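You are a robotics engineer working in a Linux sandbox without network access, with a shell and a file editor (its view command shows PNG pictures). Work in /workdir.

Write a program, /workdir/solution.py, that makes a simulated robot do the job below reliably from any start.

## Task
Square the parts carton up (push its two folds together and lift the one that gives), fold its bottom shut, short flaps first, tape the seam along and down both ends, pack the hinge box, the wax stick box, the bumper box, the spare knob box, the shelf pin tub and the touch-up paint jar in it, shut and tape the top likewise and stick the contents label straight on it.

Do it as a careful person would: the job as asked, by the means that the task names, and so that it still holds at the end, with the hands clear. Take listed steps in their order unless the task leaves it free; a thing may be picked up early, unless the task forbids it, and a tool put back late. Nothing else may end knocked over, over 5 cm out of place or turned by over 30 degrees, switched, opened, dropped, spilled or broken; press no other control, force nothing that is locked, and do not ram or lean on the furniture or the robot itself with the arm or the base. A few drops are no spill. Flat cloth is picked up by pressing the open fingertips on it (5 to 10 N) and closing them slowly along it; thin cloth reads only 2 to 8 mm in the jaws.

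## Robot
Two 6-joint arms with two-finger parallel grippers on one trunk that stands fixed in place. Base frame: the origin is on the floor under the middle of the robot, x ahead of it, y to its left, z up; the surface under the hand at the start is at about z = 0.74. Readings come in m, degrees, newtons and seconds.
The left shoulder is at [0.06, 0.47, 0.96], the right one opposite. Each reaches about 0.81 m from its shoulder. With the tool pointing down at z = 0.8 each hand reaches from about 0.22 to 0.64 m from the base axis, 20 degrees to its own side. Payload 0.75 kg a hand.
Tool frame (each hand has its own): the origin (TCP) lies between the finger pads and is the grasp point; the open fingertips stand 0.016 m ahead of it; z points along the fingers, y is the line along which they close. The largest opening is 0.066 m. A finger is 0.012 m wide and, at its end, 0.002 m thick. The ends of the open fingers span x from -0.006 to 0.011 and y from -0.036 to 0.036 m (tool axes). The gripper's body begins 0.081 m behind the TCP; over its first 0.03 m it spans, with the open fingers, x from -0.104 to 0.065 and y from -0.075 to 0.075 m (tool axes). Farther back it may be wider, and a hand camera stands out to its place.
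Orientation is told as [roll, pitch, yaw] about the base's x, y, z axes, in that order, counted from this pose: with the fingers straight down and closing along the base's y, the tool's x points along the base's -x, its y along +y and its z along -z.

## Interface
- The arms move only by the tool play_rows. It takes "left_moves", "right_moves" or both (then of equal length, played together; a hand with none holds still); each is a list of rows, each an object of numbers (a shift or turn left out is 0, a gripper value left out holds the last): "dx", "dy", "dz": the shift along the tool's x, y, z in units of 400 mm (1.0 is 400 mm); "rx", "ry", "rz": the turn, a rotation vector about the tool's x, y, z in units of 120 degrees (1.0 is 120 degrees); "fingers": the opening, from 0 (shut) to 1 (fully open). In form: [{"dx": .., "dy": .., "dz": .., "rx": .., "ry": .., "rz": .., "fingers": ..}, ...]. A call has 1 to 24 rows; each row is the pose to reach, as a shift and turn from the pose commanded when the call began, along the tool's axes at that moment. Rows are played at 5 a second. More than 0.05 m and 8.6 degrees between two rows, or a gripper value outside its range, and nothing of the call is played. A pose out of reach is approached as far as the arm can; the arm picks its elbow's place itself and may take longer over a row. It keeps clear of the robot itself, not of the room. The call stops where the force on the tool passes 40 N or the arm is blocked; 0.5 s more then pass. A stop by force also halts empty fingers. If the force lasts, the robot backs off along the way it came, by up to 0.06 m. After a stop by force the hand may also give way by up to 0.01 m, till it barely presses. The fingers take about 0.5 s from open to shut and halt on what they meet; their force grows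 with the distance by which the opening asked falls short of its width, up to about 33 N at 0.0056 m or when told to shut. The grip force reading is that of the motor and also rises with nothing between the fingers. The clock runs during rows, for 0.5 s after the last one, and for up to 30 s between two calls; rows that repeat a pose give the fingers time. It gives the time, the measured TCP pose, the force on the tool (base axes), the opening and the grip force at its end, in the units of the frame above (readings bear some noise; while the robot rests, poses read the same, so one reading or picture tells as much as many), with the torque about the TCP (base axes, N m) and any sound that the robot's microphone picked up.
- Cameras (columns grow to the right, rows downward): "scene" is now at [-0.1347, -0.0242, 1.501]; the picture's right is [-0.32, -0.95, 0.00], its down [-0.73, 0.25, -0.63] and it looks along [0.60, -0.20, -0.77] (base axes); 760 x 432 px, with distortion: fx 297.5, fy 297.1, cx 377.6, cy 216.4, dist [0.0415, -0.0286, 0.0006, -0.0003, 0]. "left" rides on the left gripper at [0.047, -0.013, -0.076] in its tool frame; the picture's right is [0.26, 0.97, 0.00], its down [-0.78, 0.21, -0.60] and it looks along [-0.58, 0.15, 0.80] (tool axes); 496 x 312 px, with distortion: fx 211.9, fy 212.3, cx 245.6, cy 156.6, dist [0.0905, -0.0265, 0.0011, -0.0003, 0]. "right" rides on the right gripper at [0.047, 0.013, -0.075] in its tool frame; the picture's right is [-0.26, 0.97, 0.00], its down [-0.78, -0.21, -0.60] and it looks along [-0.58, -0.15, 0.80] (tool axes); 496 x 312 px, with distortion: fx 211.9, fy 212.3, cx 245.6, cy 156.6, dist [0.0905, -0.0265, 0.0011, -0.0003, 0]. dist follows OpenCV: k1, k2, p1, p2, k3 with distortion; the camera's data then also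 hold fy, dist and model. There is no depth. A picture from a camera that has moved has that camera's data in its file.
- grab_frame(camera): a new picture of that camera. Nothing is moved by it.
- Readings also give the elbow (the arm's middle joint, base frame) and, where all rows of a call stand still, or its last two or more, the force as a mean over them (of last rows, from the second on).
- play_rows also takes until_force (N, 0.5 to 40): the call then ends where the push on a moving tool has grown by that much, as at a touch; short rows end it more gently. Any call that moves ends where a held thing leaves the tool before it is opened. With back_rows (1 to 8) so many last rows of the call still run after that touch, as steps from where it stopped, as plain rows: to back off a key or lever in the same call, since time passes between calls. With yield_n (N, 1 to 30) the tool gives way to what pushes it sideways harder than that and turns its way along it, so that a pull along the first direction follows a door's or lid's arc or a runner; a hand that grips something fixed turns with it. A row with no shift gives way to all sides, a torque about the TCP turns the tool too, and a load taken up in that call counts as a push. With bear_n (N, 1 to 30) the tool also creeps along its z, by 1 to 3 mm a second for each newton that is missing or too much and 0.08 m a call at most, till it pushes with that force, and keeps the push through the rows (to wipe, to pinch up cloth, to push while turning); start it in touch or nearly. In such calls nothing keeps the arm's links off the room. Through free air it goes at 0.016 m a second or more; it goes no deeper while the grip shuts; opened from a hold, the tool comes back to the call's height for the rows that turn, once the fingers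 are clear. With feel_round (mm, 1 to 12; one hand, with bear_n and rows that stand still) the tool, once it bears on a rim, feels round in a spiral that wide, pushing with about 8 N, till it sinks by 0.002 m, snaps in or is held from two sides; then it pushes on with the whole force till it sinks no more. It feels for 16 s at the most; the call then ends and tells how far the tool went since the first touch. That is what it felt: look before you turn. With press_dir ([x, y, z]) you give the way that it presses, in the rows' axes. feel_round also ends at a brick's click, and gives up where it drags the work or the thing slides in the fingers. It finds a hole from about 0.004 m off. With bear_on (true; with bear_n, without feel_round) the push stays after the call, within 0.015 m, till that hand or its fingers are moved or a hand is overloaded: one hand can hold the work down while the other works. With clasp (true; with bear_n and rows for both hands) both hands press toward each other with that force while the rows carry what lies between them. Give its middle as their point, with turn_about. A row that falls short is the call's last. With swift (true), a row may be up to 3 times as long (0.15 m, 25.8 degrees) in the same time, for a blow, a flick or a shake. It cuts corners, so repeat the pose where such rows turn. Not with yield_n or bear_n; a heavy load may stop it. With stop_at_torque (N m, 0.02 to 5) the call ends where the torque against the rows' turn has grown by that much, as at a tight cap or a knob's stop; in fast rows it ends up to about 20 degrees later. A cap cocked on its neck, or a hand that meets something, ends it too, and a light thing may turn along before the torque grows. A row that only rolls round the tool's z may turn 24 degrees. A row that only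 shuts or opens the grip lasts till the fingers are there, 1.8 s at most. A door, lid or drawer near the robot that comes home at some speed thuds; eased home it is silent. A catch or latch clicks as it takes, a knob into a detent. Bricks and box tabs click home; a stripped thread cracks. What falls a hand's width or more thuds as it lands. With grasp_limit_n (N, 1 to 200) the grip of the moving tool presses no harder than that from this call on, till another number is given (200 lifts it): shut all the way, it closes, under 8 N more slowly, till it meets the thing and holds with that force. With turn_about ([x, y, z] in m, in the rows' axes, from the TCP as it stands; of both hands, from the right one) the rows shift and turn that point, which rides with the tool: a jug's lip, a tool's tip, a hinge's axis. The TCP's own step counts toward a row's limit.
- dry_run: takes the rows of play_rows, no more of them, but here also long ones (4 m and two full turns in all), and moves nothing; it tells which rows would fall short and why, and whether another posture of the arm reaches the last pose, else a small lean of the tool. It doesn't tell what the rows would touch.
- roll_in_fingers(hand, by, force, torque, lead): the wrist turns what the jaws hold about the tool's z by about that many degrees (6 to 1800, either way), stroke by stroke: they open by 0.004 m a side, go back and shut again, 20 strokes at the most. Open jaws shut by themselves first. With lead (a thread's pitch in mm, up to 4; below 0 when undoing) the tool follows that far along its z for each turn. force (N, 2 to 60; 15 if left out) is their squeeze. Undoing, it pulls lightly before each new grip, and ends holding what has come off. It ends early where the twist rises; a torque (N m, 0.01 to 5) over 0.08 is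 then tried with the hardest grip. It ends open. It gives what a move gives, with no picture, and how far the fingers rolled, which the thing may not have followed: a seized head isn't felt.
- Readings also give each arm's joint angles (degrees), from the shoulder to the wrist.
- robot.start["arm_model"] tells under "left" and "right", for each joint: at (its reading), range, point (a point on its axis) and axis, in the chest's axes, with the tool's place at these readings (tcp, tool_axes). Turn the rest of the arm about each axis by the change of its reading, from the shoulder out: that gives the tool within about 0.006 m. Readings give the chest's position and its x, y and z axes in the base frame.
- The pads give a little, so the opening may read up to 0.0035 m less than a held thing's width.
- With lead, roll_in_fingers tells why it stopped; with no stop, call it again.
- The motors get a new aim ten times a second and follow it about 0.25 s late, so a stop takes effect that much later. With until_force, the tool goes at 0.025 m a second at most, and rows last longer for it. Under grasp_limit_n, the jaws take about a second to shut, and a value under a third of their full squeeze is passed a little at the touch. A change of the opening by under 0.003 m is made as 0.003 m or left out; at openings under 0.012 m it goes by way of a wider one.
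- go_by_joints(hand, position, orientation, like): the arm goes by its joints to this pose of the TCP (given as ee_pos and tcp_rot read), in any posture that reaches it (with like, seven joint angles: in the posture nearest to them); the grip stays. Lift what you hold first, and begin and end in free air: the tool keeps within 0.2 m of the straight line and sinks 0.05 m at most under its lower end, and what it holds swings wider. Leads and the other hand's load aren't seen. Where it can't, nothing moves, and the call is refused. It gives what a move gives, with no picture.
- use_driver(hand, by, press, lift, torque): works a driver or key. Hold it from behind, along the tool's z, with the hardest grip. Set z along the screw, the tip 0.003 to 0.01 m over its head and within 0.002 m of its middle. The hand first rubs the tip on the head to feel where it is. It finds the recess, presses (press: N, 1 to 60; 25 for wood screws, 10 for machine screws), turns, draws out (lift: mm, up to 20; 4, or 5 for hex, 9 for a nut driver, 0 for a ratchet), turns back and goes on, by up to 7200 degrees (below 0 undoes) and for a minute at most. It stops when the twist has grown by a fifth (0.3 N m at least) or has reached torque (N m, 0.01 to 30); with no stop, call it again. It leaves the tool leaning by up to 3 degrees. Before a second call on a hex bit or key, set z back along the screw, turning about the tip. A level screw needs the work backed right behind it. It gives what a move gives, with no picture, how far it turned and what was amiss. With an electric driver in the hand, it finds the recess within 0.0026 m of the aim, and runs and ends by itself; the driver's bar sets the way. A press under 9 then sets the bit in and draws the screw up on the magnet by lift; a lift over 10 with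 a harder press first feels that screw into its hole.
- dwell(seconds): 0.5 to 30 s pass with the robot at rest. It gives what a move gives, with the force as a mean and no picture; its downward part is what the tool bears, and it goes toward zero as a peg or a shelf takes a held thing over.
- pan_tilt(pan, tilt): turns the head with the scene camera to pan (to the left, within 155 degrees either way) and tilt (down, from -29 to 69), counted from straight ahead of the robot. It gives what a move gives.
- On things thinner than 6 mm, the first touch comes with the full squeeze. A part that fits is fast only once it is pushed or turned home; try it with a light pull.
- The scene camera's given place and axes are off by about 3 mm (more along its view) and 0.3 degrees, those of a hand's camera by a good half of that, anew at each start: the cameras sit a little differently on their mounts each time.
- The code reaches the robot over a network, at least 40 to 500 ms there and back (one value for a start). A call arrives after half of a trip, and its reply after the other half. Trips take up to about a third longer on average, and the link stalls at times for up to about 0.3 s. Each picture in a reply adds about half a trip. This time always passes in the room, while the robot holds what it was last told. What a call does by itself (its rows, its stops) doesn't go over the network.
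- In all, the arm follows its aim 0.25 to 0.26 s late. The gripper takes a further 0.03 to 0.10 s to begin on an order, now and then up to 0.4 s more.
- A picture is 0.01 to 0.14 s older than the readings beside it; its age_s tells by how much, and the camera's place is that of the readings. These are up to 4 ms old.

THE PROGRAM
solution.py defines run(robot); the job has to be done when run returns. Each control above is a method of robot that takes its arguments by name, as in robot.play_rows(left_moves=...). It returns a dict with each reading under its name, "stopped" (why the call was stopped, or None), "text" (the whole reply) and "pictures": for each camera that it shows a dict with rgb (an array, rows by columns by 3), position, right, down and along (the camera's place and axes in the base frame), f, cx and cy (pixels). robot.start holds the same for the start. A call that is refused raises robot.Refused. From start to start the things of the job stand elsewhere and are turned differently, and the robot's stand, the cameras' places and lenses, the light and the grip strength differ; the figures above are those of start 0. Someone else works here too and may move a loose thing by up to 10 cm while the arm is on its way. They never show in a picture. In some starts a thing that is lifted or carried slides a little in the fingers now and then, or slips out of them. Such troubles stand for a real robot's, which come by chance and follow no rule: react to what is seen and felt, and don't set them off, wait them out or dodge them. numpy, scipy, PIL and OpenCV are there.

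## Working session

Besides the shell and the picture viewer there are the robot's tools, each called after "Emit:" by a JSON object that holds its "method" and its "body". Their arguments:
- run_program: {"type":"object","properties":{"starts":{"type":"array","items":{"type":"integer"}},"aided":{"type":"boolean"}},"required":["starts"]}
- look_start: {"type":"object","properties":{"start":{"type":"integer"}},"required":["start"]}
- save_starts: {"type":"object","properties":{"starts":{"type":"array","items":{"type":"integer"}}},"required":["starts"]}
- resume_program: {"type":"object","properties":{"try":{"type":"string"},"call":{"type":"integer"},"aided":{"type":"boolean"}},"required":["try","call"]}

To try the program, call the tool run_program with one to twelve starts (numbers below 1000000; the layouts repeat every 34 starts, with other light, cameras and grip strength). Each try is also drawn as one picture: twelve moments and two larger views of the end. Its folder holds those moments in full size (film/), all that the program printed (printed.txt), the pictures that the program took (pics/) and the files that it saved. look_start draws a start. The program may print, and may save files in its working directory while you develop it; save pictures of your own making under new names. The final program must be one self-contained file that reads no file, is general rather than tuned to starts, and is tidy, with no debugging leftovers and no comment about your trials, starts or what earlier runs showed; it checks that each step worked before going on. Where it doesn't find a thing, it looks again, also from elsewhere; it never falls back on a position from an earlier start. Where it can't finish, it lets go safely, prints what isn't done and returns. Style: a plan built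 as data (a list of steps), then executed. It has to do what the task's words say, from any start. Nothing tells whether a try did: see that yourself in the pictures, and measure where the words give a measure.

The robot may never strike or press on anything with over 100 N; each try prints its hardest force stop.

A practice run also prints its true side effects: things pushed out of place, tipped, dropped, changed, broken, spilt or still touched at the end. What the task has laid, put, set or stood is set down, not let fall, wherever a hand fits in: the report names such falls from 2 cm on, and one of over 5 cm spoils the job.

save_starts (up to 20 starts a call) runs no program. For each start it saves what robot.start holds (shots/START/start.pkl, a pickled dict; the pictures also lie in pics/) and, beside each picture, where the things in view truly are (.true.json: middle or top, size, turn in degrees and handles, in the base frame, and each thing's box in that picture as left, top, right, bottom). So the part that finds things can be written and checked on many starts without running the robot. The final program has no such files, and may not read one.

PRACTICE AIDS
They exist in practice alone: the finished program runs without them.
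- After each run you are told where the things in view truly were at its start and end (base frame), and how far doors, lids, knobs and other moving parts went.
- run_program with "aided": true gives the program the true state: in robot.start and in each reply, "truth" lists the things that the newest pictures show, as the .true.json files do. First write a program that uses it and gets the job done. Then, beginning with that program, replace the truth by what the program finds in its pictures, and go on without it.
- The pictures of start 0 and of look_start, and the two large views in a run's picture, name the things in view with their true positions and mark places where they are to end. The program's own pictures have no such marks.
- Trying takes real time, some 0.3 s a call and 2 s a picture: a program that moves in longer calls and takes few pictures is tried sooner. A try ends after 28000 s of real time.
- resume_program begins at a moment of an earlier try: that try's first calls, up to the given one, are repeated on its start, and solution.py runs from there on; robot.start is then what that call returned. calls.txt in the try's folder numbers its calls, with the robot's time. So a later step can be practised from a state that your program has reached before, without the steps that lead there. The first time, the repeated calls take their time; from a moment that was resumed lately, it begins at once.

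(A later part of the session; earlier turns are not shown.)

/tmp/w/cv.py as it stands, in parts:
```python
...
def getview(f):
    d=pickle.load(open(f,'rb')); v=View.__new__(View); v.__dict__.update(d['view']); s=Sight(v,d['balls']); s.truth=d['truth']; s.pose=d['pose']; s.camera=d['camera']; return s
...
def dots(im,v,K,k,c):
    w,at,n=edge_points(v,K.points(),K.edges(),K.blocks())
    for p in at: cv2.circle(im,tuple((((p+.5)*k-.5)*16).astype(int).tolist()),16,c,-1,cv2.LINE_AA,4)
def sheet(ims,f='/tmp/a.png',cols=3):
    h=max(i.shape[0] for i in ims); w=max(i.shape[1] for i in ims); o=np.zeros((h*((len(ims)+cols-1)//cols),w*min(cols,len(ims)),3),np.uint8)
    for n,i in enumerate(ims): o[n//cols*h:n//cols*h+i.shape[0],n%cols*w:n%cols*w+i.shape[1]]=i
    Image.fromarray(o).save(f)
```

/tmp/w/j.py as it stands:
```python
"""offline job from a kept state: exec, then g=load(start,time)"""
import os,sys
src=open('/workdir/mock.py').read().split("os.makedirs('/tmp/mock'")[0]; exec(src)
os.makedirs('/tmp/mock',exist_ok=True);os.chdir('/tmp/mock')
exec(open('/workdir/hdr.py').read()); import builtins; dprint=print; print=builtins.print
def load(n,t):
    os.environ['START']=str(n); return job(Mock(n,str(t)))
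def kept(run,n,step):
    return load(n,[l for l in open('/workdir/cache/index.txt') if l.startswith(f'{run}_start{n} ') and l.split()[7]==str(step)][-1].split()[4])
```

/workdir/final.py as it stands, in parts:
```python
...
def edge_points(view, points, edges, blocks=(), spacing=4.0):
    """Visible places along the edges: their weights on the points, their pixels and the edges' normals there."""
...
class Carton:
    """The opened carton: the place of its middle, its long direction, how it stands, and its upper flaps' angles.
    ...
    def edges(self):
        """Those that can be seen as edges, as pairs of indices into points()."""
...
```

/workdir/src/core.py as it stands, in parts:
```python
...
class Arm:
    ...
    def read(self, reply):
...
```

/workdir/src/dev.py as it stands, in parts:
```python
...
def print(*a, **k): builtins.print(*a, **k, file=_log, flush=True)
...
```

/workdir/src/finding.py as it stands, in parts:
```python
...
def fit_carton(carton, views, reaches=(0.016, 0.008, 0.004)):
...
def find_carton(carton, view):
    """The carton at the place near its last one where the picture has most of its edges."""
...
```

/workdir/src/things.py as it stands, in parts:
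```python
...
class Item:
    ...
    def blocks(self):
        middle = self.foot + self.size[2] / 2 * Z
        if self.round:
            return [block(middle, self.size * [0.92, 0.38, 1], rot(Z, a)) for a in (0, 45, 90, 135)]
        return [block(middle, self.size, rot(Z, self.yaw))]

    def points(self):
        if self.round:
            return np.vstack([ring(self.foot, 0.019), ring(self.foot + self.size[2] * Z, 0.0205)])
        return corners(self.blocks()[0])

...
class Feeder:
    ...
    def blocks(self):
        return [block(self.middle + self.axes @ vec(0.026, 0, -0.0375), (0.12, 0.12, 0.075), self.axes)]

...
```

```bash
cd /workdir && grep -n -B22 -A22 "there is no place" runs/087_start11/log.txt | cut -c1-190; echo ------; grep -n -B8 -A12 "there is no place" runs/087_start14/log.txt | cut -c1-190
```

```text
127-#267  l p[ 0.335 -0.045  0.908] e[ 1. -1.  5.] dq[ 0.  -0.3 -0.2  0.  -0.2 -0.2] F[ 0. -3.  2.] o0.0
128-#267  r p[ 0.418 -0.203  0.907] e[-2.  4.  4.] dq[ 0.5 -0.3 -0.2  0.3  0.3  0. ] F[4. 5. 4.] o0.0
129-#267  C[0.301, -0.163, 0.876] y-63 t90 rb=139 lb=139 rw=90 lw=90 
130-#268  C[0.301, -0.163, 0.876] y-63 t90 rb=139 lb=139 rw=90 lw=90 
131-#271 see carton at [ 0.376 -0.125] -62.4 sh 1 fl [89. -0.] err [-2. -1.  1.] 0.6 sh 1.0 true 84 85 0 0 [0.89]
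132-#272 see carton at [ 0.376 -0.125] -62.3 sh 1 fl [89. -0.] err [-2. -1.  1.] 0.7 sh 1.1 true 84 85 0 0 [0.88]
133-#278 see carton at [ 0.376 -0.126] -62.7 sh -0 fl [89. -0.] err [-2. -2.  1.] 0.3 sh 0.1 true 84 85 0 0 [0.87]
134-#282  l p[ 0.407 -0.036  0.994] e[ 5.  2. -4.] dq[ 0.3  0.3  0.1  0.4 -0.4 -0.1] F[11. -0.  5.] o0.0
135-#282  r p[ 0.29  -0.107  1.001] e[-1.  1.  0.] dq[ 0.1  0.  -0.   0.2 -0.2 -0.4] F[-7. -5. -0.] o0.0
136-#282  C[0.301, -0.163, 0.876] y-63 t90 fb=28 bb=27 lb=85 rb=85 lw=90 
137-#283  l p[ 0.375 -0.052  0.951] e[ 5.  3. -4.] dq[ 0.5  0.4  0.   0.4 -0.1  0.1] F[1. 4. 3.] o0.0
138-#283  r p[ 0.321 -0.091  0.957] e[-2.  0. -1.] dq[ 0.2 -0.   0.   0.4  0.3 -0.3] F[-2.  1.  1.] o0.0
139-#283  C[0.299, -0.164, 0.876] y-63 t90 lb=89 fb=77 bb=79 rb=89 lw=90 
140-#284  l p[ 0.374 -0.052  0.946] e[ 5.  4. -3.] dq[ 0.5  0.1  0.3  0.2 -0.3  0.3] F[3. 1. 4.] o0.0
141-#284  r p[ 0.322 -0.091  0.951] e[-2. -0. -0.] dq[ 0.2 -0.1  0.1  0.3  0.2 -0.2] F[-2.  0.  2.] o0.0
142-#284  C[0.299, -0.164, 0.876] y-63 t90 lb=90 fb=83 bb=84 rb=89 lw=90 
143-#285  C[0.299, -0.164, 0.876] y-63 t90 lb=89 fb=83 bb=84 rb=89 lw=90 
144-#288 see carton at [ 0.471 -0.082] -66.1 sh 0 fl [76. 50.] err [93. 43.  1.] -3.1 sh 0.2 true 87 48 47 [0.87]
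145-KEEP 10 fold the bottom shut, short flaps first time 605.1 n 288
146-== 11 tape the bottom t=605 real 669
147-#289 see carton at [ 0.611 -0.08 ] -82.3 sh -1 fl [84. 53.] err [234.  45.   1.] -19.4 sh -1.2 true 87 48 47 [0.88]
148-  best -0.5 244
149:Trouble: there is no place for the carton that both hands can reach
150-#296 see hinge box [-0. -0.] 3 [0.93 0.94]
151-#296 see wax stick box [-0.  1.] 2 [0.56 0.74]
152-#296 see bumper box [3. 2.] -2 [0.6  0.64]
153-#296 see spare knob box [ 1. -1.] 6 [0.77 0.86]
154-#296 see shelf pin tub [ 0. -0.] 0 [0.9  0.88]
155-#296 see touch-up paint jar [-2. -1.] 0 [0.87 0.86]
156-#299 see carton at [ 0.376 -0.125] -62.7 sh 2 fl [84. 49.] [0.87]
157-#300 see carton at [ 0.376 -0.125] -62.9 sh 2 fl [90. 50.] [0.89]
158-#301 see carton at [ 0.376 -0.125] -63.0 sh 2 fl [89. 50.] [0.9]
159-#304 see tape gun [-0. -1.] -1 [0.78 1.  ]
160-  tilt 8
161-#309 see tape gun [-0. -1.] -1 [0.77 1.  ]
162-  tilt 8
163-#312 see tape gun [-3. -1.] -1 [0.72]
164-  tilt 8
165-#316 gun r p[ 0.485 -0.575  0.773] e[-1. -0.  1.] dq[ 0.  -0.2  0.2 -0.1 -0.2  0.2] F[-2. -0.  0.] o0.0466
166-  gun 0.0231 32.9
167-#318  r p[ 0.485 -0.568  0.78 ] e[-2.  1. -2.] dq[ 0.2  0.4 -0.1 -0.1 -0.5  0.1] F[-5.  2. -4.] o0.0217
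168-   true   [0.0514 0.     0.0046] [-0.   0.4 -0. ]
169-#320  r p[ 0.494 -0.482  0.825] e[-1.  3. -0.] dq[ 0.3  0.   0.   0.2 -0.  -0.1] F[ 8.  4. -4.] o0.0217
170-   true   [0.0514 0.     0.005 ] [-0.  -1.3 -0. ]
171-#321  r p[ 0.495 -0.482  0.88 ] e[ 0.  3. -5.] dq[ 0.3  0.8 -0.5  0.2 -0.  -0.4] F[ 8.  3. -8.] o0.0217
------
486-#889 see carton at [ 0.393 -0.111] -64.0 sh 1 fl [90. 90.] [0.97]
487-  tape [0.8, 0.8, 0.8, 0.8, 0.8, 0.9, 0.8]
488-  tape [0.7, 0.7, 0.7, 0.3, 0.7, 0.7, 0.7]
489-KEEP 20 tape the top time 1828.2 n 899
490-== 21 lay the label on t=1828 real 1483
491-#902 see label [  47. -175.] 7 [0.47 0.61]
492-#905 see carton at [ 0.393 -0.111] -63.9 sh 1 fl [90. 90.] err [1. 1. 0.] 0.3 sh 1.1 true 90 90 90 90 [0.97]
493-  best -0.5 215
494:Trouble: there is no place for the carton that both hands can reach
495-#908 see carton at [ 0.393 -0.111] -64.1 sh 1 fl [90. 90.] [0.99]
496-#911 see label [-2.  1.] -0 [0.75 1.  ]
497-#914 see carton at [ 0.393 -0.111] -63.9 sh 1 fl [90. 90.] [0.97]
498-#915 see carton at [ 0.393 -0.111] -63.8 sh 1 fl [90. 90.] [0.97]
499-#918 see label [-2.  1.] -0 [0.75 1.  ]
500-#923 see label [-2.  1.] -0 [0.75 1.  ]
501-#930  l p[0.53  0.077 0.816] e[ 0.  0. -2.] dq[ 0.   0.2 -0.1  0.1  0.2  0. ] F[ 2. -1. -3.] o0.0232
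502-#932 label u-97 a216 z77 yaw59 tilt28 [ 48. 104.]
503-#935 see carton at [ 0.393 -0.11 ] -63.8 sh 1 fl [90. 90.] err [1. 1. 0.] 0.4 sh 1.3 true 90 90 90 90 [0.97]
504-#937 see carton at [ 0.393 -0.111] -63.9 sh 1 fl [90. 90.] err [1. 1. 0.] 0.4 sh 1.3 true 90 90 90 90 [0.91]
505-#937 label u16 a42 z88 yaw-0 tilt23 [ 66. 109.]
506-  label pivot -1.4737882654195542 0.8461538461538461
```

```bash
cd /workdir && cat src/vision.py; cat /tmp/w/cv.py
```

```text
# ---------------------------------------------------------------- fitting shapes to pictures

# A tint is the least of some sums of a pixel's redness, blueness and lightness, counted from those of the bench, and one.
TINTS = {"blue": [(0, 2.0, 0, -0.4)], "green": [(-1.7, 0, 0, 0), (-1.7, -1.7, 0, 0)], "yellow": [(0, -1.8, 0, 0), (-2.7, -1.8, 0, 0)],
         "orange": [(3.3, 0, 0, -0.1)], "red": [(1.1, 1.1, 0, -0.15), (2.0, 0, 0, -0.3)], "grey": [(0, 4.5, 0, 0), (0, -4.5, 0, 3.0)],
         "dark": [(0, 4.5, -0.9, -0.3), (0, -4.5, 0, 3.0)],
         "white": [(0, 4.5, 0, 0), (0, -4.5, 0, 3.0), (0, 0, 1.0, 0.7)], "wood": [(4, 0, 0, 1.3), (-4, 0, 0, 1.4), (0, 4, 0, 1.6), (0, -6, 0, 1.4)]}


class Sight(View):
    """A view that knows its colours and where the arms stand in its way."""

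    def __init__(self, view, balls):
        self.__dict__.update(view.__dict__)
        self.balls, self.maps = balls, {}
        logs = np.log(cv2.GaussianBlur(self.rgb.astype(np.float32), (0, 0), 0.6) + 8)
        red, blue, light = logs[..., 0] - logs[..., 1], logs[..., 2] - logs[..., 1], logs.mean(2)
        wood = (np.abs(red - 0.24) < 0.16) & (np.abs(blue + 0.42) < 0.18) & (light > 4.4)
        usual = (0.215, -0.39, 4.95)
        self.red, self.blue, self.light = (m - (np.median(m[wood]) if wood.mean() > 0.05 else u) for m, u in zip((red, blue, light), usual))

    def balance(self, points):
        """Count the colours from those at these points, such as a carton's shaded floor."""
        pixels, self.maps = self.project(points), {}
        self.red, self.blue, self.light = (m - np.median(self.sample(m, pixels)) for m in (self.red, self.blue, self.light))

    def tint(self, name):
        """How much each pixel has of a colour, from 0 to 1."""
        if name not in self.maps:
            sums = [a * self.red + b * self.blue + c * self.light + d for a, b, c, d in TINTS[name]]
            self.maps[name] = np.clip(np.min(sums, 0), 0, 1).astype(np.float32)
        return self.maps[name]

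    def sees(self, points, blocks=()):
        """Which points lie in the picture, with neither an arm nor one of the blocks before them."""
        rays = points - self.p
        far = np.linalg.norm(rays, axis=1)
        rays = rays / far[:, None]
        centres, radii = self.balls[0] - self.p, self.balls[1] + 0.003
        along = rays @ centres.T
        hidden = ((centres ** 2).sum(1) - along ** 2 < radii ** 2) & (along > 0) & (along < far[:, None])
        seen = self.shows(self.project(points), 3) & ~hidden[:, np.linalg.norm(centres, axis=1) > radii + 0.004].any(1)
        for centre, R, half in blocks:
            ends = (np.stack([-half, half])[:, None] - (self.p - centre) @ R) / (rays @ R + 1e-12)
            enter, leave = ends.min(0).max(1), ends.max(0).min(1)
            seen &= ~((enter < leave) & (enter > 0) & (enter < far - 0.012))
        return seen


def corners(b):
    return b[0] + (np.array([(x, y, z) for x in (-1, 1) for y in (-1, 1) for z in (-1, 1)]) * b[2]) @ b[1].T


def ring(centre, radius, axes=np.eye(3)):
    return centre + radius * np.array([heading(a) for a in range(0, 360, 20)]) @ axes.T


def outline(view, points, first=0):
    """The edges round a convex part, as pairs of indices counted from first."""
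    hull = first + cv2.convexHull(view.project(points).astype(np.float32), returnPoints=False)[:, 0]
    return list(zip(hull, np.roll(hull, -1)))


def edge_points(view, points, edges, blocks=(), spacing=4.0):
    """Visible places along the edges: their weights on the points, their pixels and the edges' normals there."""
    pixels, rows, directions = view.project(points), [], []
    for a, b in edges:
        n = int(np.clip(np.linalg.norm(pixels[a] - pixels[b]) / spacing, 1, 24))
        weights = np.zeros((n, len(points)))
        weights[:, b] = (np.arange(n) + 0.5) / n
        weights[:, a] = 1 - weights[:, b]
        rows.append(weights)
        directions += [points[b] - points[a]] * n
    weights = np.vstack(rows)
    seen = view.sees(weights @ points, blocks)
    places = weights[seen] @ points
    at = view.project(places)
    along = view.project(places + 0.01 * np.array(directions)[seen]) - at
    return weights[seen], at, along[:, ::-1] * [1, -1] / (np.linalg.norm(along, axis=1)[:, None] + 1e-9)


def edge_strength(view, tint, at, normals, offsets):
    """How much like an edge the picture is at offsets (half a pixel apart) along the normals.

    For a tint that is its fall toward the outside, for "line" a dark line, for "any" a step or line in the brightness."""
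    wide = np.r_[offsets[0] - np.arange(4, 0, -1) / 2, offsets, offsets[-1] + np.arange(1, 5) / 2]
    across = at[:, None] + wide[:, None] * normals[:, None]
    image, along = view.tint(tint) if tint in TINTS else view.light, normals[:, None, ::-1] * [1, -1]
    profile = np.mean([view.sample(image, across + k * along) for k in ((-1, 0, 1) if tint in TINTS else (-2, -1, 0, 1, 2))], 0)
    step = profile[:, 2:-6] - profile[:, 6:-2]
    if tint in TINTS:
        return np.maximum(step, 0)
    line = (profile[:, :-8] + profile[:, 8:]) / 2 - profile[:, 4:-4]
    return 4 * np.tanh((np.hypot(step, line) if tint == "any" else 1.5 * np.maximum(line, 0)) / 0.6)


def fit_shape(shape, edges, x, spread, views, reaches, blocks=lambda x: ()):
    """Parameters near x for which the points shape(x) fit the pictures, and the share of their edges that is found there.

    edges(view, points) gives pairs of a tint and its edges; reaches are the ever shorter distances searched, in metres."""
    x, first = np.array(x, float), np.array(x, float)

    def misfit(x, found):
        points = shape(x)
        return np.concatenate([((view.project(weights @ points) - at) * normals).sum(1) for view, weights, at, normals in found] + [np.zeros(0)])

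    for reach in reaches:
        points, found, looked = shape(x), [], 0
        for view in views:
            span = np.ceil(2 * max(1.5, reach * view.f[0] / np.linalg.norm(points.mean(0) - view.p))) / 2
            offsets = np.arange(-span, span + 0.1, 0.5)
            for tint, pairs in edges(view, points):
                weights, at, normals = edge_points(view, points, pairs, blocks(x))
                looked += len(at)
                if len(at):
                    strength = edge_strength(view, tint, at, normals, offsets)
                    best = (strength * np.exp(-0.7 * (offsets / span) ** 2)).argmax(1)
                    near = strength ** 4 * (np.abs(offsets - offsets[best, None]) < 1.6)
                    good = strength[np.arange(len(at)), best] > 0.17
                    shift = (near @ offsets) / (near.sum(1) + 1e-12)
                    found.append((view, weights[good], (at + shift[:, None] * normals)[good], normals[good]))
        for _ in range(4):
            off = misfit(x, found)
            slopes = np.column_stack([(misfit(x + 0.02 * step, found) - off) / 0.02 for step in np.diag(spread)])
            weighted = slopes.T / (1 + (off / max(0.7, span / 4)) ** 2)
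            x -= spread * np.linalg.solve(weighted @ slopes + np.eye(len(x)), weighted @ off + (x - first) / spread)
    return x, float((np.abs(misfit(x, found)) < 1.3).sum() / max(looked, 12))


def in_and_around(view, points):
    """Pixels within the outline of the points, and in a band round it."""
    hull = cv2.convexHull(view.project(points).astype(np.float32))[:, 0]
    middle, rim = hull.mean(0), np.vstack([hull + k * (np.roll(hull, 1, 0) - hull) for k in (0, 0.33, 0.67)])
    return [middle + np.array(k)[:, None, None] * (rim - middle) for k in ((0.3, 0.55, 0.7, 0.82), (1.3, 1.5))]


def contrast(top, step, plus, minus, yaw):
    """For each place in a top view: how much higher that is at the points plus than at the points minus, turned by yaw."""
    points = np.vstack([plus, minus])
    weights = np.r_[np.full(len(plus), 1 / len(plus)), np.full(len(minus), -1 / len(minus))]
    half = int(np.linalg.norm(points[:, :2], axis=1).max() / step) + 2
    template = np.zeros((2 * half + 1,) * 2, np.float32)
    np.add.at(template, tuple(np.round((points @ rot(Z, yaw).T)[:, :2] / step).astype(int).T + half), weights)
    return cv2.filter2D(top, -1, template, borderType=cv2.BORDER_CONSTANT)


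def match(top, xs, ys, plus, minus, yaws):
    """Place and yaw at which a top view has the most contrast, and that contrast."""
    scores = np.array([contrast(top, xs[1] - xs[0], plus, minus, yaw) for yaw in yaws])
    k, i, j = np.unravel_index(scores.argmax(), scores.shape)
    return vec(xs[i], ys[j], yaws[k]), float(scores.max())


def grid(low, high, step):
    return np.arange(low[0], high[0], step), np.arange(low[1], high[1], step)


def border(size, count=16):
    """Points round a level rectangle."""
    ends = corners(block(np.zeros(3), (*size, 0)))[[0, 2, 6, 4]]
    return np.vstack([np.linspace(a, b, count, endpoint=False) for a, b in zip(ends, np.roll(ends, 1, 0))])


def peaks(image, count, apart):
    """Indices of the highest places of an image."""
    rows, columns = np.nonzero((image == ndimage.maximum_filter(image, apart)) & (image > 0.08))
    return sorted(zip(rows, columns), key=lambda at: -image[at])[:count]
exec(open('/tmp/w/j.py').read())
from PIL import Image
def draw(im,v,P,edges,c=(255,0,255),k=1):
    for a,b in edges:
        px=v.project(np.linspace(P[a],P[b],8))
        if (px>-500).all(): cv2.polylines(im,[(((px+.5)*k-.5)*16).astype(np.int32)],False,c,1,cv2.LINE_AA,4)
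class G: pass
def getview(f):
    d=pickle.load(open(f,'rb')); v=View.__new__(View); v.__dict__.update(d['view']); s=Sight(v,d['balls']); s.truth=d['truth']; s.pose=d['pose']; s.camera=d['camera']; return s
def truecarton(v):
    g=G(); g.fresh=T=v.truth; c,u,a,m,th=box_truth(g,False)
    stance=LYING if abs(a[2])<.5 else ON_FLAPS if c[2]>.84 else UPRIGHT; end='top' if stance==UPRIGHT else 'bottom'
    fl=[np.mean([T[n]['now'] for n in (f'{s} {end} flap' for s in ss) if n in T] or [84]) for ss in (('left','right'),('front','back'))]
    K=Carton(c,azimuth(u),stance,fl); return Carton(c,azimuth(u),stance,fl,(90-th)*np.sign(np.cross(K.up,u)@m))
def crop(v,P,k=4,pad=15):
    px=v.project(P); lo=np.maximum(px.min(0)-pad,0).astype(int); hi=(px.max(0)+pad).astype(int)
    return cv2.resize(v.rgb,None,fx=k,fy=k,interpolation=cv2.INTER_CUBIC),(slice(lo[1]*k,hi[1]*k),slice(lo[0]*k,hi[0]*k))
def dots(im,v,K,k,c):
    w,at,n=edge_points(v,K.points(),K.edges(),K.blocks())
    for p in at: cv2.circle(im,tuple((((p+.5)*k-.5)*16).astype(int).tolist()),16,c,-1,cv2.LINE_AA,4)
def sheet(ims,f='/tmp/a.png',cols=3):
    h=max(i.shape[0] for i in ims); w=max(i.shape[1] for i in ims); o=np.zeros((h*((len(ims)+cols-1)//cols),w*min(cols,len(ims)),3),np.uint8)
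    for n,i in enumerate(ims): o[n//cols*h:n//cols*h+i.shape[0],n%cols*w:n%cols*w+i.shape[1]]=i
    Image.fromarray(o).save(f)
```

```bash
cd /workdir && cat src/finding.py; cat src/carton.py
```

```text
# ---------------------------------------------------------------- finding the things

def fit_item(item, views, reaches=(0.012, 0.006, 0.003), blocks=()):
    """The item moved to where the pictures show it, and how well it fits there."""
    def moved(x):
        return Item(item.name, vec(x[0], x[1], item.foot[2]), x[2], item.size)

    x, share = fit_shape(lambda x: moved(x).points(), lambda view, points: [(item.tint, outline(view, points))],
                         [*item.foot[:2], item.yaw], vec(0.02, 0.02, 0.01 if item.round else 30), views, reaches, lambda x: blocks)
    return moved(x), share


def filling(item, view):
    """How much of the item's outline the picture fills with its colours."""
    inner = in_and_around(view, item.points())[0].reshape(-1, 2)
    inner = inner[view.shows(inner, 1)]
    if len(inner) < 20:
        return 0.0
    own, grey = (view.sample(view.tint(tint), inner) for tint in (item.tint, "grey"))
    return own.mean() if item.round else min(1.0, own.mean() / 0.3) * np.maximum(own, grey).mean()


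def likeness(item, view):
    """How well the picture agrees with the item standing there, from 0 to about 1. All have a white label on top."""
    around = view.sample(view.tint(item.tint), in_and_around(view, item.points())[1]).mean()
    label, rim = (view.sample(view.light, view.project(ring(item.foot + item.size[2] * Z, r))) for r in (0.007, 0.0175))
    top = np.clip(0.3 + 3 * np.sort(label)[-5], 0, 1)
    if not item.round:
        return (filling(item, view) - around) * (0.5 + 0.5 * top)
    top *= np.clip(0.5 + (4 if item.name == TUB else -4) * (rim.mean() - 0.05), 0, 1)
    return (filling(item, view) - 0.6 * around) * (0.2 + 0.8 * top)


def find_item(name, view, low, high, blocks):
    """The likeliest place of an item between two corners of the bench, clear of the blocks, and how sure that is."""
    sample = Item(name, np.zeros(3), 0)
    xs, ys = grid(low, high, 0.003)
    own, white = (view.top_view(view.tint(tint), xs, ys, TABLE + sample.size[2]) for tint in (sample.tint, "white"))
    label, rim, around = (ring(0, size[0] / 2) if sample.round else border(size)
                          for size in (0.35 * sample.size[:2], sample.size[:2] - 0.006, sample.size[:2] + 0.018))
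    yaws = range(0, 1 if sample.round else 180, 12)
    scores = np.array([contrast(own, 0.003, rim, around, yaw) + 0.5 * contrast(white, 0.003, label, around if name == TUB else rim, yaw)
                       for yaw in yaws])

    def is_free(item):
        return distances(item.blocks()[0][0][None], stacked(blocks))[0] > 0.012 and view.sees(item.points(), blocks).mean() > 0.2

    options = [(0.0, sample)]
    guesses = [Item(name, vec(xs[i], ys[j], TABLE), yaws[scores[:, i, j].argmax()]) for i, j in peaks(scores.max(0), 40, 5)]
    for guess in sorted(filter(is_free, guesses), key=lambda guess: -likeness(guess, view))[:5]:
        for step in (0.006, 0.004):
            guess = max((Item(name, guess.foot + vec(dx, dy, 0), guess.yaw + turn) for turn in (0, -6, 6)[:len(yaws)]
                         for dx in (0, -step, step) for dy in (0, -step, step)), key=lambda item: likeness(item, view))
        if likeness(guess, view) > max(0.2, 0.8 * options[-1][0]):
            fitted, share = fit_item(guess, [view], blocks=blocks)
            if is_free(fitted):
                options = sorted(options + [(share * likeness(fitted, view), fitted)], key=lambda option: option[0])
    return options[-1][::-1]


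def level_shape(points):
    """The function that places points by x, y and yaw."""
    return lambda x: vec(x[0], x[1], 0) + points @ about_z(np.radians(x[2])).T


LEVEL_SPREAD = vec(0.02, 0.02, 10)


def find_label(view, low, high, level=LABEL_LEVEL, yaw=0.0):
    xs, ys = grid(low, high, 0.003)
    x, score = match(view.top_view(view.tint("white"), xs, ys, level), xs, ys, border(LABEL - 0.01), border(LABEL + 0.016),
                     yaw + np.arange(-44, 45, 4))
    return Feeder(x, x[2], level), score


def fit_label(feeder, views):
    sheet = level_shape(border(LABEL, 1) + feeder.middle[2] * Z)
    x, share = fit_shape(sheet, lambda view, points: [("white", outline(view, points))], [*feeder.middle[:2], feeder.yaw],
                         LEVEL_SPREAD, views, (0.008, 0.004, 0.002))
    return Feeder(x, x[2], feeder.middle[2]), share


def fit_hanging_label(pinch, axes, view):
    """How far the label has pivoted from these axes between the fingertips at pinch, and how well it fits. It droops and twists."""
    def sheet(x):
        thirds = [LABEL[0] / 3 * rot(Y, slope) @ X for slope in x[5:]]
        spine = np.cumsum([-LABEL[0] / 2 * X] + thirds, 0)
        points = np.vstack([spine + LABEL[1] / 2 * Y, spine[::-1] - LABEL[1] / 2 * Y]) - PINCH
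        return pinch + x[:3] + points @ (axes @ rot(Z, x[3] - 4) @ rot(X, x[4] + 13)).T

    edges, spread = [("white", [(k, (k + 1) % 8) for k in range(8)])], vec(0.005, 0.005, 0.003, 10, 8, 5, 5, 5)
    x, share = max((fit_shape(sheet, lambda view, points: edges, [0, 0, 0, pivot, 0, 7, 25, 31], spread, [view], (0.012, 0.006, 0.003))
                    for pivot in (0, -12, 12, -25, 25)), key=lambda fit: fit[1])
    return x[3], share


def find_card(view, mark):
    """The instruction card that stands behind the marked place, as a block that begins at its lower edge."""
    xs, ys = grid(mark + vec(0.17, -0.3, 0), mark + vec(0.4, 0.45, 0), 0.004)
    edge = np.linspace(-0.2 * Y, 0.2 * Y, 40)
    x, score = match(view.top_view(view.tint("white"), xs, ys, TABLE), xs, ys, np.vstack([edge + 0.006 * X, edge + 0.014 * X]),
                     np.vstack([edge - 0.008 * X, edge - 0.02 * X, 1.2 * edge[[0, 1, 2, -3, -2, -1]] + 0.006 * X]), range(-27, 28, 3))
    if score < 0.25:
        return block(mark + vec(0.28, 0.05, 0.13), (0.2, 0.56, 0.26))
    return block(vec(*x[:2], TABLE + 0.13) + 0.1 * heading(x[2]), (0.2, 0.44, 0.26), rot(Z, x[2]))


def find_gun(view, low, high):
    xs, ys = grid(low, high, 0.003)
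    plus = np.vstack([ring(HUB, 0.025), border((0.11, 0.006), 5) + 0.005 * X])
    minus = np.vstack([ring(HUB, 0.048), border((0.15, 0.075), 5)])
    x, score = match(view.top_view(view.tint("red"), xs, ys, GUN_LEVEL + 0.02), xs, ys, plus, minus, range(-60, 61, 4))
    return Gun(x, x[2]), score


def gun_edges(view, points):
    return [("red", outline(view, points[:18]) + outline(view, points[18:], 18))]


def fallen_gun_edges(view, points):
    return [("orange", outline(view, points[:36])), ("red", outline(view, points[36:], 36))]


def fit_gun(gun, views):
    points, edges = (np.vstack([GUN_ROLL, GUN_RED[18:]]), fallen_gun_edges) if gun.roll else (GUN_RED, gun_edges)
    x, share = fit_shape(lambda x: Gun(x, x[2], gun.roll).at(points), edges, [*gun.handle[:2], gun.yaw], LEVEL_SPREAD, views,
                         (0.014, 0.007, 0.003))
    return Gun(x, wrap(x[2]), gun.roll), share


def find_fallen_gun(view, low, high):
    """The gun in any of the ways in which it can rest, found by its handle."""
    xs, ys = grid(low, high, 0.003)
    bar = np.linspace(-0.05 * X, 0.05 * X, 12)
    x, score = match(view.top_view(view.tint("red"), xs, ys, GUN_LEVEL + 0.005), xs, ys, bar,
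                     np.vstack([bar + 0.035 * Y, bar - 0.035 * Y]), range(0, 180, 6))
    fits = [fit_gun(Gun(x + shift * heading(yaw), yaw, roll), [view])
            for roll, yaw, shift in product((0, -90, 90, 180), (x[2], x[2] - 180), (-0.025, -0.005, 0.015))]
    print('  fallen', round(score, 2), [(gun.roll, round(gun.yaw), round(share, 2)) for gun, share in sorted(fits, key=lambda fit: -fit[1])[:6]])  # DEV
    return max(fits, key=lambda fit: fit[1] + (fit[0].roll == 0 and fit[1] > 0.85))[0], score


def fit_grip(points, edges, grip, pose, views, reaches):
    """A grip as the pictures show it: the thing may have slid and pivoted between the fingers of a hand at this pose."""
    def changed(x):
        return grip[0] + vec(x[0], 0, x[1]), rot(Y, x[2]) @ grip[1]

    def shape(x):
        p, axes = changed(x)
        return pose[0] + (points - p) @ axes @ pose[1].T

    fits = []
    for slides, pivots in (((0,), (0, -12, 12, -26, 26)), ((-0.022, -0.045), range(-54, 55, 18))):
        fits += [fit_shape(shape, edges, [slide, 0.0002 * abs(pivot), pivot], vec(0.01, 0.01, 15), views, reaches)
                 for slide, pivot in product(slides, pivots)]
        if max(share for _, share in fits) > 0.5:
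            break
    x, share = max(fits, key=lambda fit: fit[1])
    return changed(x), share


def pivot_between(a, b):
    return float(np.linalg.norm(turn_of(a[1] @ b[1].T)))


def find_flat(view, low, high):
    xs, ys = grid(low, high, 0.002)
    light = view.top_view(view.light, xs, ys, TABLE + 0.011)
    dark = np.clip((cv2.GaussianBlur(light, (0, 0), 4) - light) / 0.1, -0.3, 1) * view.top_view(view.tint("wood"), xs, ys, TABLE + 0.011)
    lines = np.vstack([np.linspace(a, b, 30) for a, b in FLAT_LINES.reshape(-1, 2, 3)])
    beside = np.vstack([lines + 0.011 * heading(a) for a in (45, 135, 225, 315)])
    x, score = match(cv2.GaussianBlur(dark, (0, 0), 1), xs, ys, lines, beside, np.arange(-135, -44, 1.5))
    return Flat(x, x[2]), score


def fit_flat(flat, views):
    pairs = [(k, k + 1) for k in range(0, len(FLAT_LINES), 2)]
    x, share = fit_shape(level_shape(FLAT_LINES), lambda view, points: [("line", pairs)], [*flat.middle[:2], flat.yaw],
                         LEVEL_SPREAD, views, (0.008, 0.004, 0.002))
    return Flat(x, x[2]), share


def fit_carton(carton, views, reaches=(0.016, 0.008, 0.004)):
    def moved(x):
        return Carton(x, x[2], carton.stance, x[3:5], x[5])

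    spread = vec(0.02, 0.02, 10, 6, 10, 1 if carton.stance == UPRIGHT else 10)
    x, share = fit_shape(lambda x: moved(x).points(), lambda view, points: [("any", carton.edges())],
                         [*carton.centre[:2], carton.yaw, *carton.flaps, carton.shear], spread, views, reaches, lambda x: moved(x).blocks())
    return moved(x), share


def find_carton(carton, view):
    """The carton at the place near its last one where the picture has most of its edges."""
    slopes = np.dstack([cv2.Sobel(cv2.GaussianBlur(view.light, (0, 0), 1.5), -1, *way) for way in ((1, 0), (0, 1))])
    xs, ys = grid((-0.13, -0.13), (0.135, 0.135), 0.006)
    shifts, guesses = np.array([vec(x, y, 0) for x in xs for y in ys]), []
    for turn in range(-24, 25, 4):
        guess = Carton(carton.centre, carton.yaw + turn, carton.stance, carton.flaps, carton.shear)
        weights, _, normals = edge_points(view, guess.points(), guess.edges(), guess.blocks(), 7)
        if len(weights):
            across = (view.sample(slopes, view.project(shifts[:, None] + weights @ guess.points())) * normals).sum(2)
            score = np.tanh(np.abs(across) / 0.35).mean(1).reshape(len(xs), len(ys))
            guesses += [(score[i, j], xs[i], ys[j], guess.yaw) for i, j in peaks(score, 3, 5)]
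    fits = [fit_carton(Carton(carton.centre + vec(x, y, 0), yaw, carton.stance, carton.flaps, carton.shear), [view], (0.01, 0.006, 0.004))
            for _, x, y, yaw in sorted(guesses)[-6:]]
    return max(fits + [(carton, 0.0)], key=lambda fit: fit[1])


def tape_contrast(view, K, along, up):
    """How much more orange the carton is in its middle than at its sides; not a number where that is hidden."""
    points = np.array([K.at(along, across, up) for across in np.linspace(-0.07, 0.07, 29)])
    orange = view.sample(view.red - view.blue, view.project(points))
    return float(np.median(orange[11:18]) - np.median(np.r_[orange[:5], orange[-5:]])) if view.sees(points[11:18]).all() else np.nan


class Clutter:
    """A map of the bench: how far each place is from anything that lies there, and how far to the left its front is bare."""

    def __init__(self, views, mark):
        self.xs, self.ys = grid((0.15, -0.35), (0.75, 0.85), 0.003)
        x, y = np.meshgrid(self.xs, self.ys, indexing="ij")
        points, bare = np.stack([x, y, np.full_like(x, TABLE + 0.003)], -1), np.zeros(x.shape, bool)
        taken = x < mark[0] - 0.19
        for view in views:
            seen = view.sees(points.reshape(-1, 3)).reshape(x.shape)
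            odd = np.max([view.tint(name) for name in ("blue", "green", "yellow", "red", "grey")] + [view.tint("orange") - 0.25], 0)
            odd = view.sample(odd, view.project(points)) > 0.3
            odd &= y > mark[1] + 0.25
            taken, bare = taken | seen & odd, bare | seen & ~odd
        self.free = ndimage.distance_transform_edt(bare & ~taken) * 0.003
        front = (taken & (np.abs(x - mark[0] + 0.08) < 0.06) & (y > mark[1] + 0.48)).sum(0) > 5
        self.bare_to = self.ys[front].min(initial=self.ys[-1])

    def room(self, points):
        at = (np.asarray(points)[:, :2] - [self.xs[0], self.ys[0]]) / 0.003
        return float(ndimage.map_coordinates(self.free, at.T, order=1).min())


def share_inside(item, K, view):
    """How well the item fits a picture of the open carton's inside: in its berth, or else anywhere on the floor."""
    berth = BERTHS[item.name]
    floor = np.array([K.at(along, across, -0.095) for along in np.arange(-0.1, 0.11, 0.02) for across in np.arange(-0.06, 0.07, 0.02)])
    view.balance(floor)
    guesses = [Item(item.name, place, K.yaw + turn, item.size) for place in floor for turn in range(0, 1 if item.round else 180, 45)]
    guesses.sort(key=lambda guess: -filling(guess, view))
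    best = 0.0
    for guess in [Item(item.name, (*K.at(berth.last, berth.across)[:2], TABLE + berth.level), K.yaw, item.size)] + guesses[:30]:
        best = max(best, fit_item(guess, [view], blocks=K.blocks())[1])
        if best > 0.7:
            break
    return best


# ---------------------------------------------------------------- the carton

LENGTH, WIDTH, HEIGHT, BOARD = 0.24, 0.17, 0.101, 0.004
LONG_FLAP, SHORT_FLAP = 0.085, 0.082


def tip(p, R):
    """The tool pose that puts the fingertips at p."""
    return p - 0.016 * R[:, 2], R


# The dark lines on the flat carton: the slots between its flaps, its creases and the edges that face the robot.
FLAT_LINES = np.array([(x, y, TABLE + z) for x, y, z in (
    (-0.035, 0.052, 0.011), (-0.035, 0.128, 0.011), (-0.035, -0.052, 0.011), (-0.035, -0.128, 0.011),
    (-0.2, 0.047, 0.008), (-0.04, 0.047, 0.012), (-0.2, -0.047, 0.008), (-0.04, -0.047, 0.012),
    (-0.03, 0.051, 0.013), (0.2, 0.051, 0.013), (-0.03, -0.051, 0.013), (0.2, -0.051, 0.013),
    (-0.2, -0.134, 0.005), (0.2, -0.136, 0.007), (-0.206, -0.13, 0.004), (-0.206, 0.13, 0.004))])


class Flat:
    """The carton lying flat: its middle, the direction from its left fold to its right one, and how far those have opened."""

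    def __init__(self, middle, yaw, angle=2.0):
        self.middle, self.yaw, self.along, self.angle = vec(*middle[:2], TABLE), yaw, heading(yaw), angle

    def at(self, along, across=0.0, up=0.0):
        return self.middle + rot(Z, self.yaw) @ vec(along, across, up)

    def surface(self):
        return np.array([self.at(x, y, 0.007) for x, y, _ in border((LENGTH + WIDTH, 0.272))])

    def blocks(self):
        return [block(self.at(0, 0, 0.007), (LENGTH + WIDTH, 0.272, 0.014), rot(Z, self.yaw))]


LYING, ON_FLAPS, UPRIGHT = "lying on its side", "standing on its open flaps", "standing on its bottom"


class Carton:
    """The opened carton: the place of its middle, its long direction, how it stands, and its upper flaps' angles.

    Lying, its upper end is the one toward the robot. Shear is by how much its corners are off the square."""

    def __init__(self, place, yaw, stance, flaps=(0, 0), shear=0.0):
        self.yaw, self.stance, self.flaps, self.shear = yaw, stance, tuple(flaps), shear
        level = {LYING: 0.002 + (WIDTH + 0.002) / 2 * np.cos(np.radians(shear)), ON_FLAPS: 0.137, UPRIGHT: 0.052}[stance]
        self.centre, self.along = vec(*place[:2], TABLE + level), heading(yaw)
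        self.up = heading(yaw - 90) if stance == LYING else Z
        self.across = np.cross(self.up, self.along)
        self.slant = rot(self.up, -shear) @ self.across

    def at(self, along, across, up=0.0):
        """A point given from the middle of the upper rim."""
        return self.centre + along * self.along + across * self.slant + (HEIGHT / 2 + up) * self.up

    def with_flaps(self, short, long):
        return Carton(self.centre, self.yaw, self.stance, (short, long), self.shear)

    def hinge(self, kind, side):
        """Middle of an upper flap's crease, and the way in which that flap folds."""
        if kind == "short":
            return self.at(side * (LENGTH / 2 + 0.001), 0, -BOARD), side * np.cross(self.up, self.slant)
        return self.at(0, side * (WIDTH / 2 + 0.001)), -side * self.across

    def sides(self):
        """For each wall: its crease, its axes, its width and depth, and its flap's axes and length."""
        for kind, span, reach, angle in zip(("short", "long"), (WIDTH, LENGTH), (SHORT_FLAP, LONG_FLAP), self.flaps):
            for side in (1, -1):
                hinge, inward = self.hinge(kind, side)
                axes = np.column_stack([inward, np.cross(self.up, inward), self.up])
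                depth = (hinge - self.centre) @ self.up + (0.052 if self.stance == UPRIGHT else HEIGHT / 2 + reach)
                yield hinge, axes, span, depth, rot(axes[:, 1], angle) @ axes, reach

    def blocks(self):
        return [b for hinge, axes, span, depth, flap, reach in self.sides()
                for b in (block(hinge - depth / 2 * self.up, (BOARD, span, depth), axes),
                          block(hinge + reach / 2 * flap[:, 2], (BOARD, span - 0.005, reach), flap))]

    def points(self):
        """For each wall, both ends of its foot, of its crease and of its flap's free edge."""
        out = []
        for hinge, axes, span, depth, flap, reach in self.sides():
            outside, half = hinge - 0.003 * axes[:, 0], (span / 2 + 0.003) * axes[:, 1]
            edge = hinge + reach * flap[:, 2] - 0.001 * flap[:, 0]
            out += [middle + end * half for middle in (outside - depth * self.up, outside, edge) for end in (1, -1)]
        return np.array(out)

    def edges(self):
        """Those that can be seen as edges, as pairs of indices into points()."""
        pairs = []
        for wall in range(4):
            angle, covered = self.flaps[wall // 2], wall < 2 and self.flaps[1] > 70
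            own = [(0, 1), (0, 2)] + ([(2, 3)] if angle > 25 else []) + ([] if covered or wall > 1 and angle > 80 else [(2, 4), (3, 5), (4, 5)])
            pairs += [(6 * wall + a, 6 * wall + b) for a, b in own]
        return pairs

    def surface(self):
        """Points spread over all its edges."""
        points = self.points()
        return np.vstack([np.linspace(points[6 * wall + a], points[6 * wall + b], 9)
                          for wall in range(4) for a, b in ((0, 1), (0, 2), (2, 3), (2, 4), (4, 5))])


def on_flap(hinge, inward, angle, radius, off=0.0):
    """The point at radius from a flap's crease, off its outer face, when it is folded by angle."""
    c, s = np.cos(np.radians(angle)), np.sin(np.radians(angle))
    return hinge + radius * (c * Z + s * inward) + off * (s * Z - c * inward)
```

```bash
cd /workdir && cat > /tmp/w/t49.py <<'E'
exec(open('/tmp/w/cv.py').read())
ims=[]
K0=Carton((.376,-.125),-62.7,ON_FLAPS,(84,50))
for n in (288,289):
    v=getview(f'/workdir/runs/087_start11/views/{n:04d}s.pkl')
    K,s=fit_carton(K0,[v]); K2,s2=find_carton(K0,v)
    def count(K): return len(edge_points(v,K.points(),K.edges(),K.blocks())[1])
    print(n,K.centre.round(3),s,count(K),K2.centre.round(3),s2,count(K2))
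    im=cv2.resize(v.rgb,None,fx=2,fy=2,interpolation=cv2.INTER_CUBIC); dots(im,v,K,2,(255,0,255)); dots(im,v,K2,2,(0,255,255)); ims.append(im[150:800,350:1150])
v=getview('/workdir/runs/087_start14/views/0902s.pkl'); ims.append(cv2.resize(v.rgb,None,fx=2,fy=2)[150:800,350:1150])
sheet(ims,cols=2)
E
python3 /tmp/w/t49.py; grep -n -B14 -A12 "cannot find the label on" runs/087_start15/log.txt | cut -c1-170
```

```text
288 [ 0.377 -0.126  0.877] 0.8 143 [ 0.5   -0.095  0.877] 0.8346456692913385 128
289 [ 0.377 -0.126  0.877] 0.7857142857142857 143 [ 0.47  -0.082  0.877] 0.8410596026490066 151
418-#789  l p[ 0.444 -0.043  0.863] e[ 2. -0.  8.] dq[ 0.1 -0.6 -0.  -0.4 -0.2 -0.1] F[14. -9. -0.] o0.0002
419-#795 label u1 a47 z12 yaw-1 tilt21 [ 1. 23.]
420-#798 label u-0 a46 z3 yaw-1 tilt4 [1. 5.]
421-KEEP 21 lay the label on time 1506.4 n 798
422-== 22 press the label on, straight t=1506 real 1309
423-#803 label u-1 a47 z2 yaw-1 tilt0 [1. 2.]
424-#805 label u-1 a47 z2 yaw0 tilt0 [1. 2.]
425-#807 label u-1 a47 z2 yaw0 tilt0 [1. 2.]
426-#809 label u-3 a48 z2 yaw0 tilt0 [1. 2.]
427-#814 see carton at [ 0.405 -0.122] -64.0 sh 1 fl [90. 90.] [0.97]
428-#814 label u-1 a47 z2 yaw-0 tilt0 [1. 2.]
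429-#815 see label on the carton  [0.92 0.56]
430-#818 see label on the carton  [0.92 0.54]
431-#821 see label on the carton  [0.91 0.54]
432:Trouble: cannot find the label on the carton
433-#824 see carton at [ 0.405 -0.122] -64.0 sh 1 fl [90. 90.] [0.98]
434-#826 label u-1 a47 z2 yaw0 tilt0 [1. 2.]
435-#828 label u-8 a47 z2 yaw0 tilt0 [1. 2.]
436-#830 label u-8 a47 z2 yaw0 tilt0 [1. 2.]
437-#832 label u-13 a49 z2 yaw1 tilt0 [1. 2.]
438-#837 see carton at [ 0.402 -0.111] -63.0 sh 1 fl [90. 90.] [0.97]
439-#837 label u-0 a47 z2 yaw0 tilt0 [1. 2.]
440-#838 see label on the carton  [0.93 0.81]
441-  label at [-0.0009  0.048   0.    ] 1.9460090436836808
442-KEEP 22 press the label on, straight time 1578.8 n 838
```

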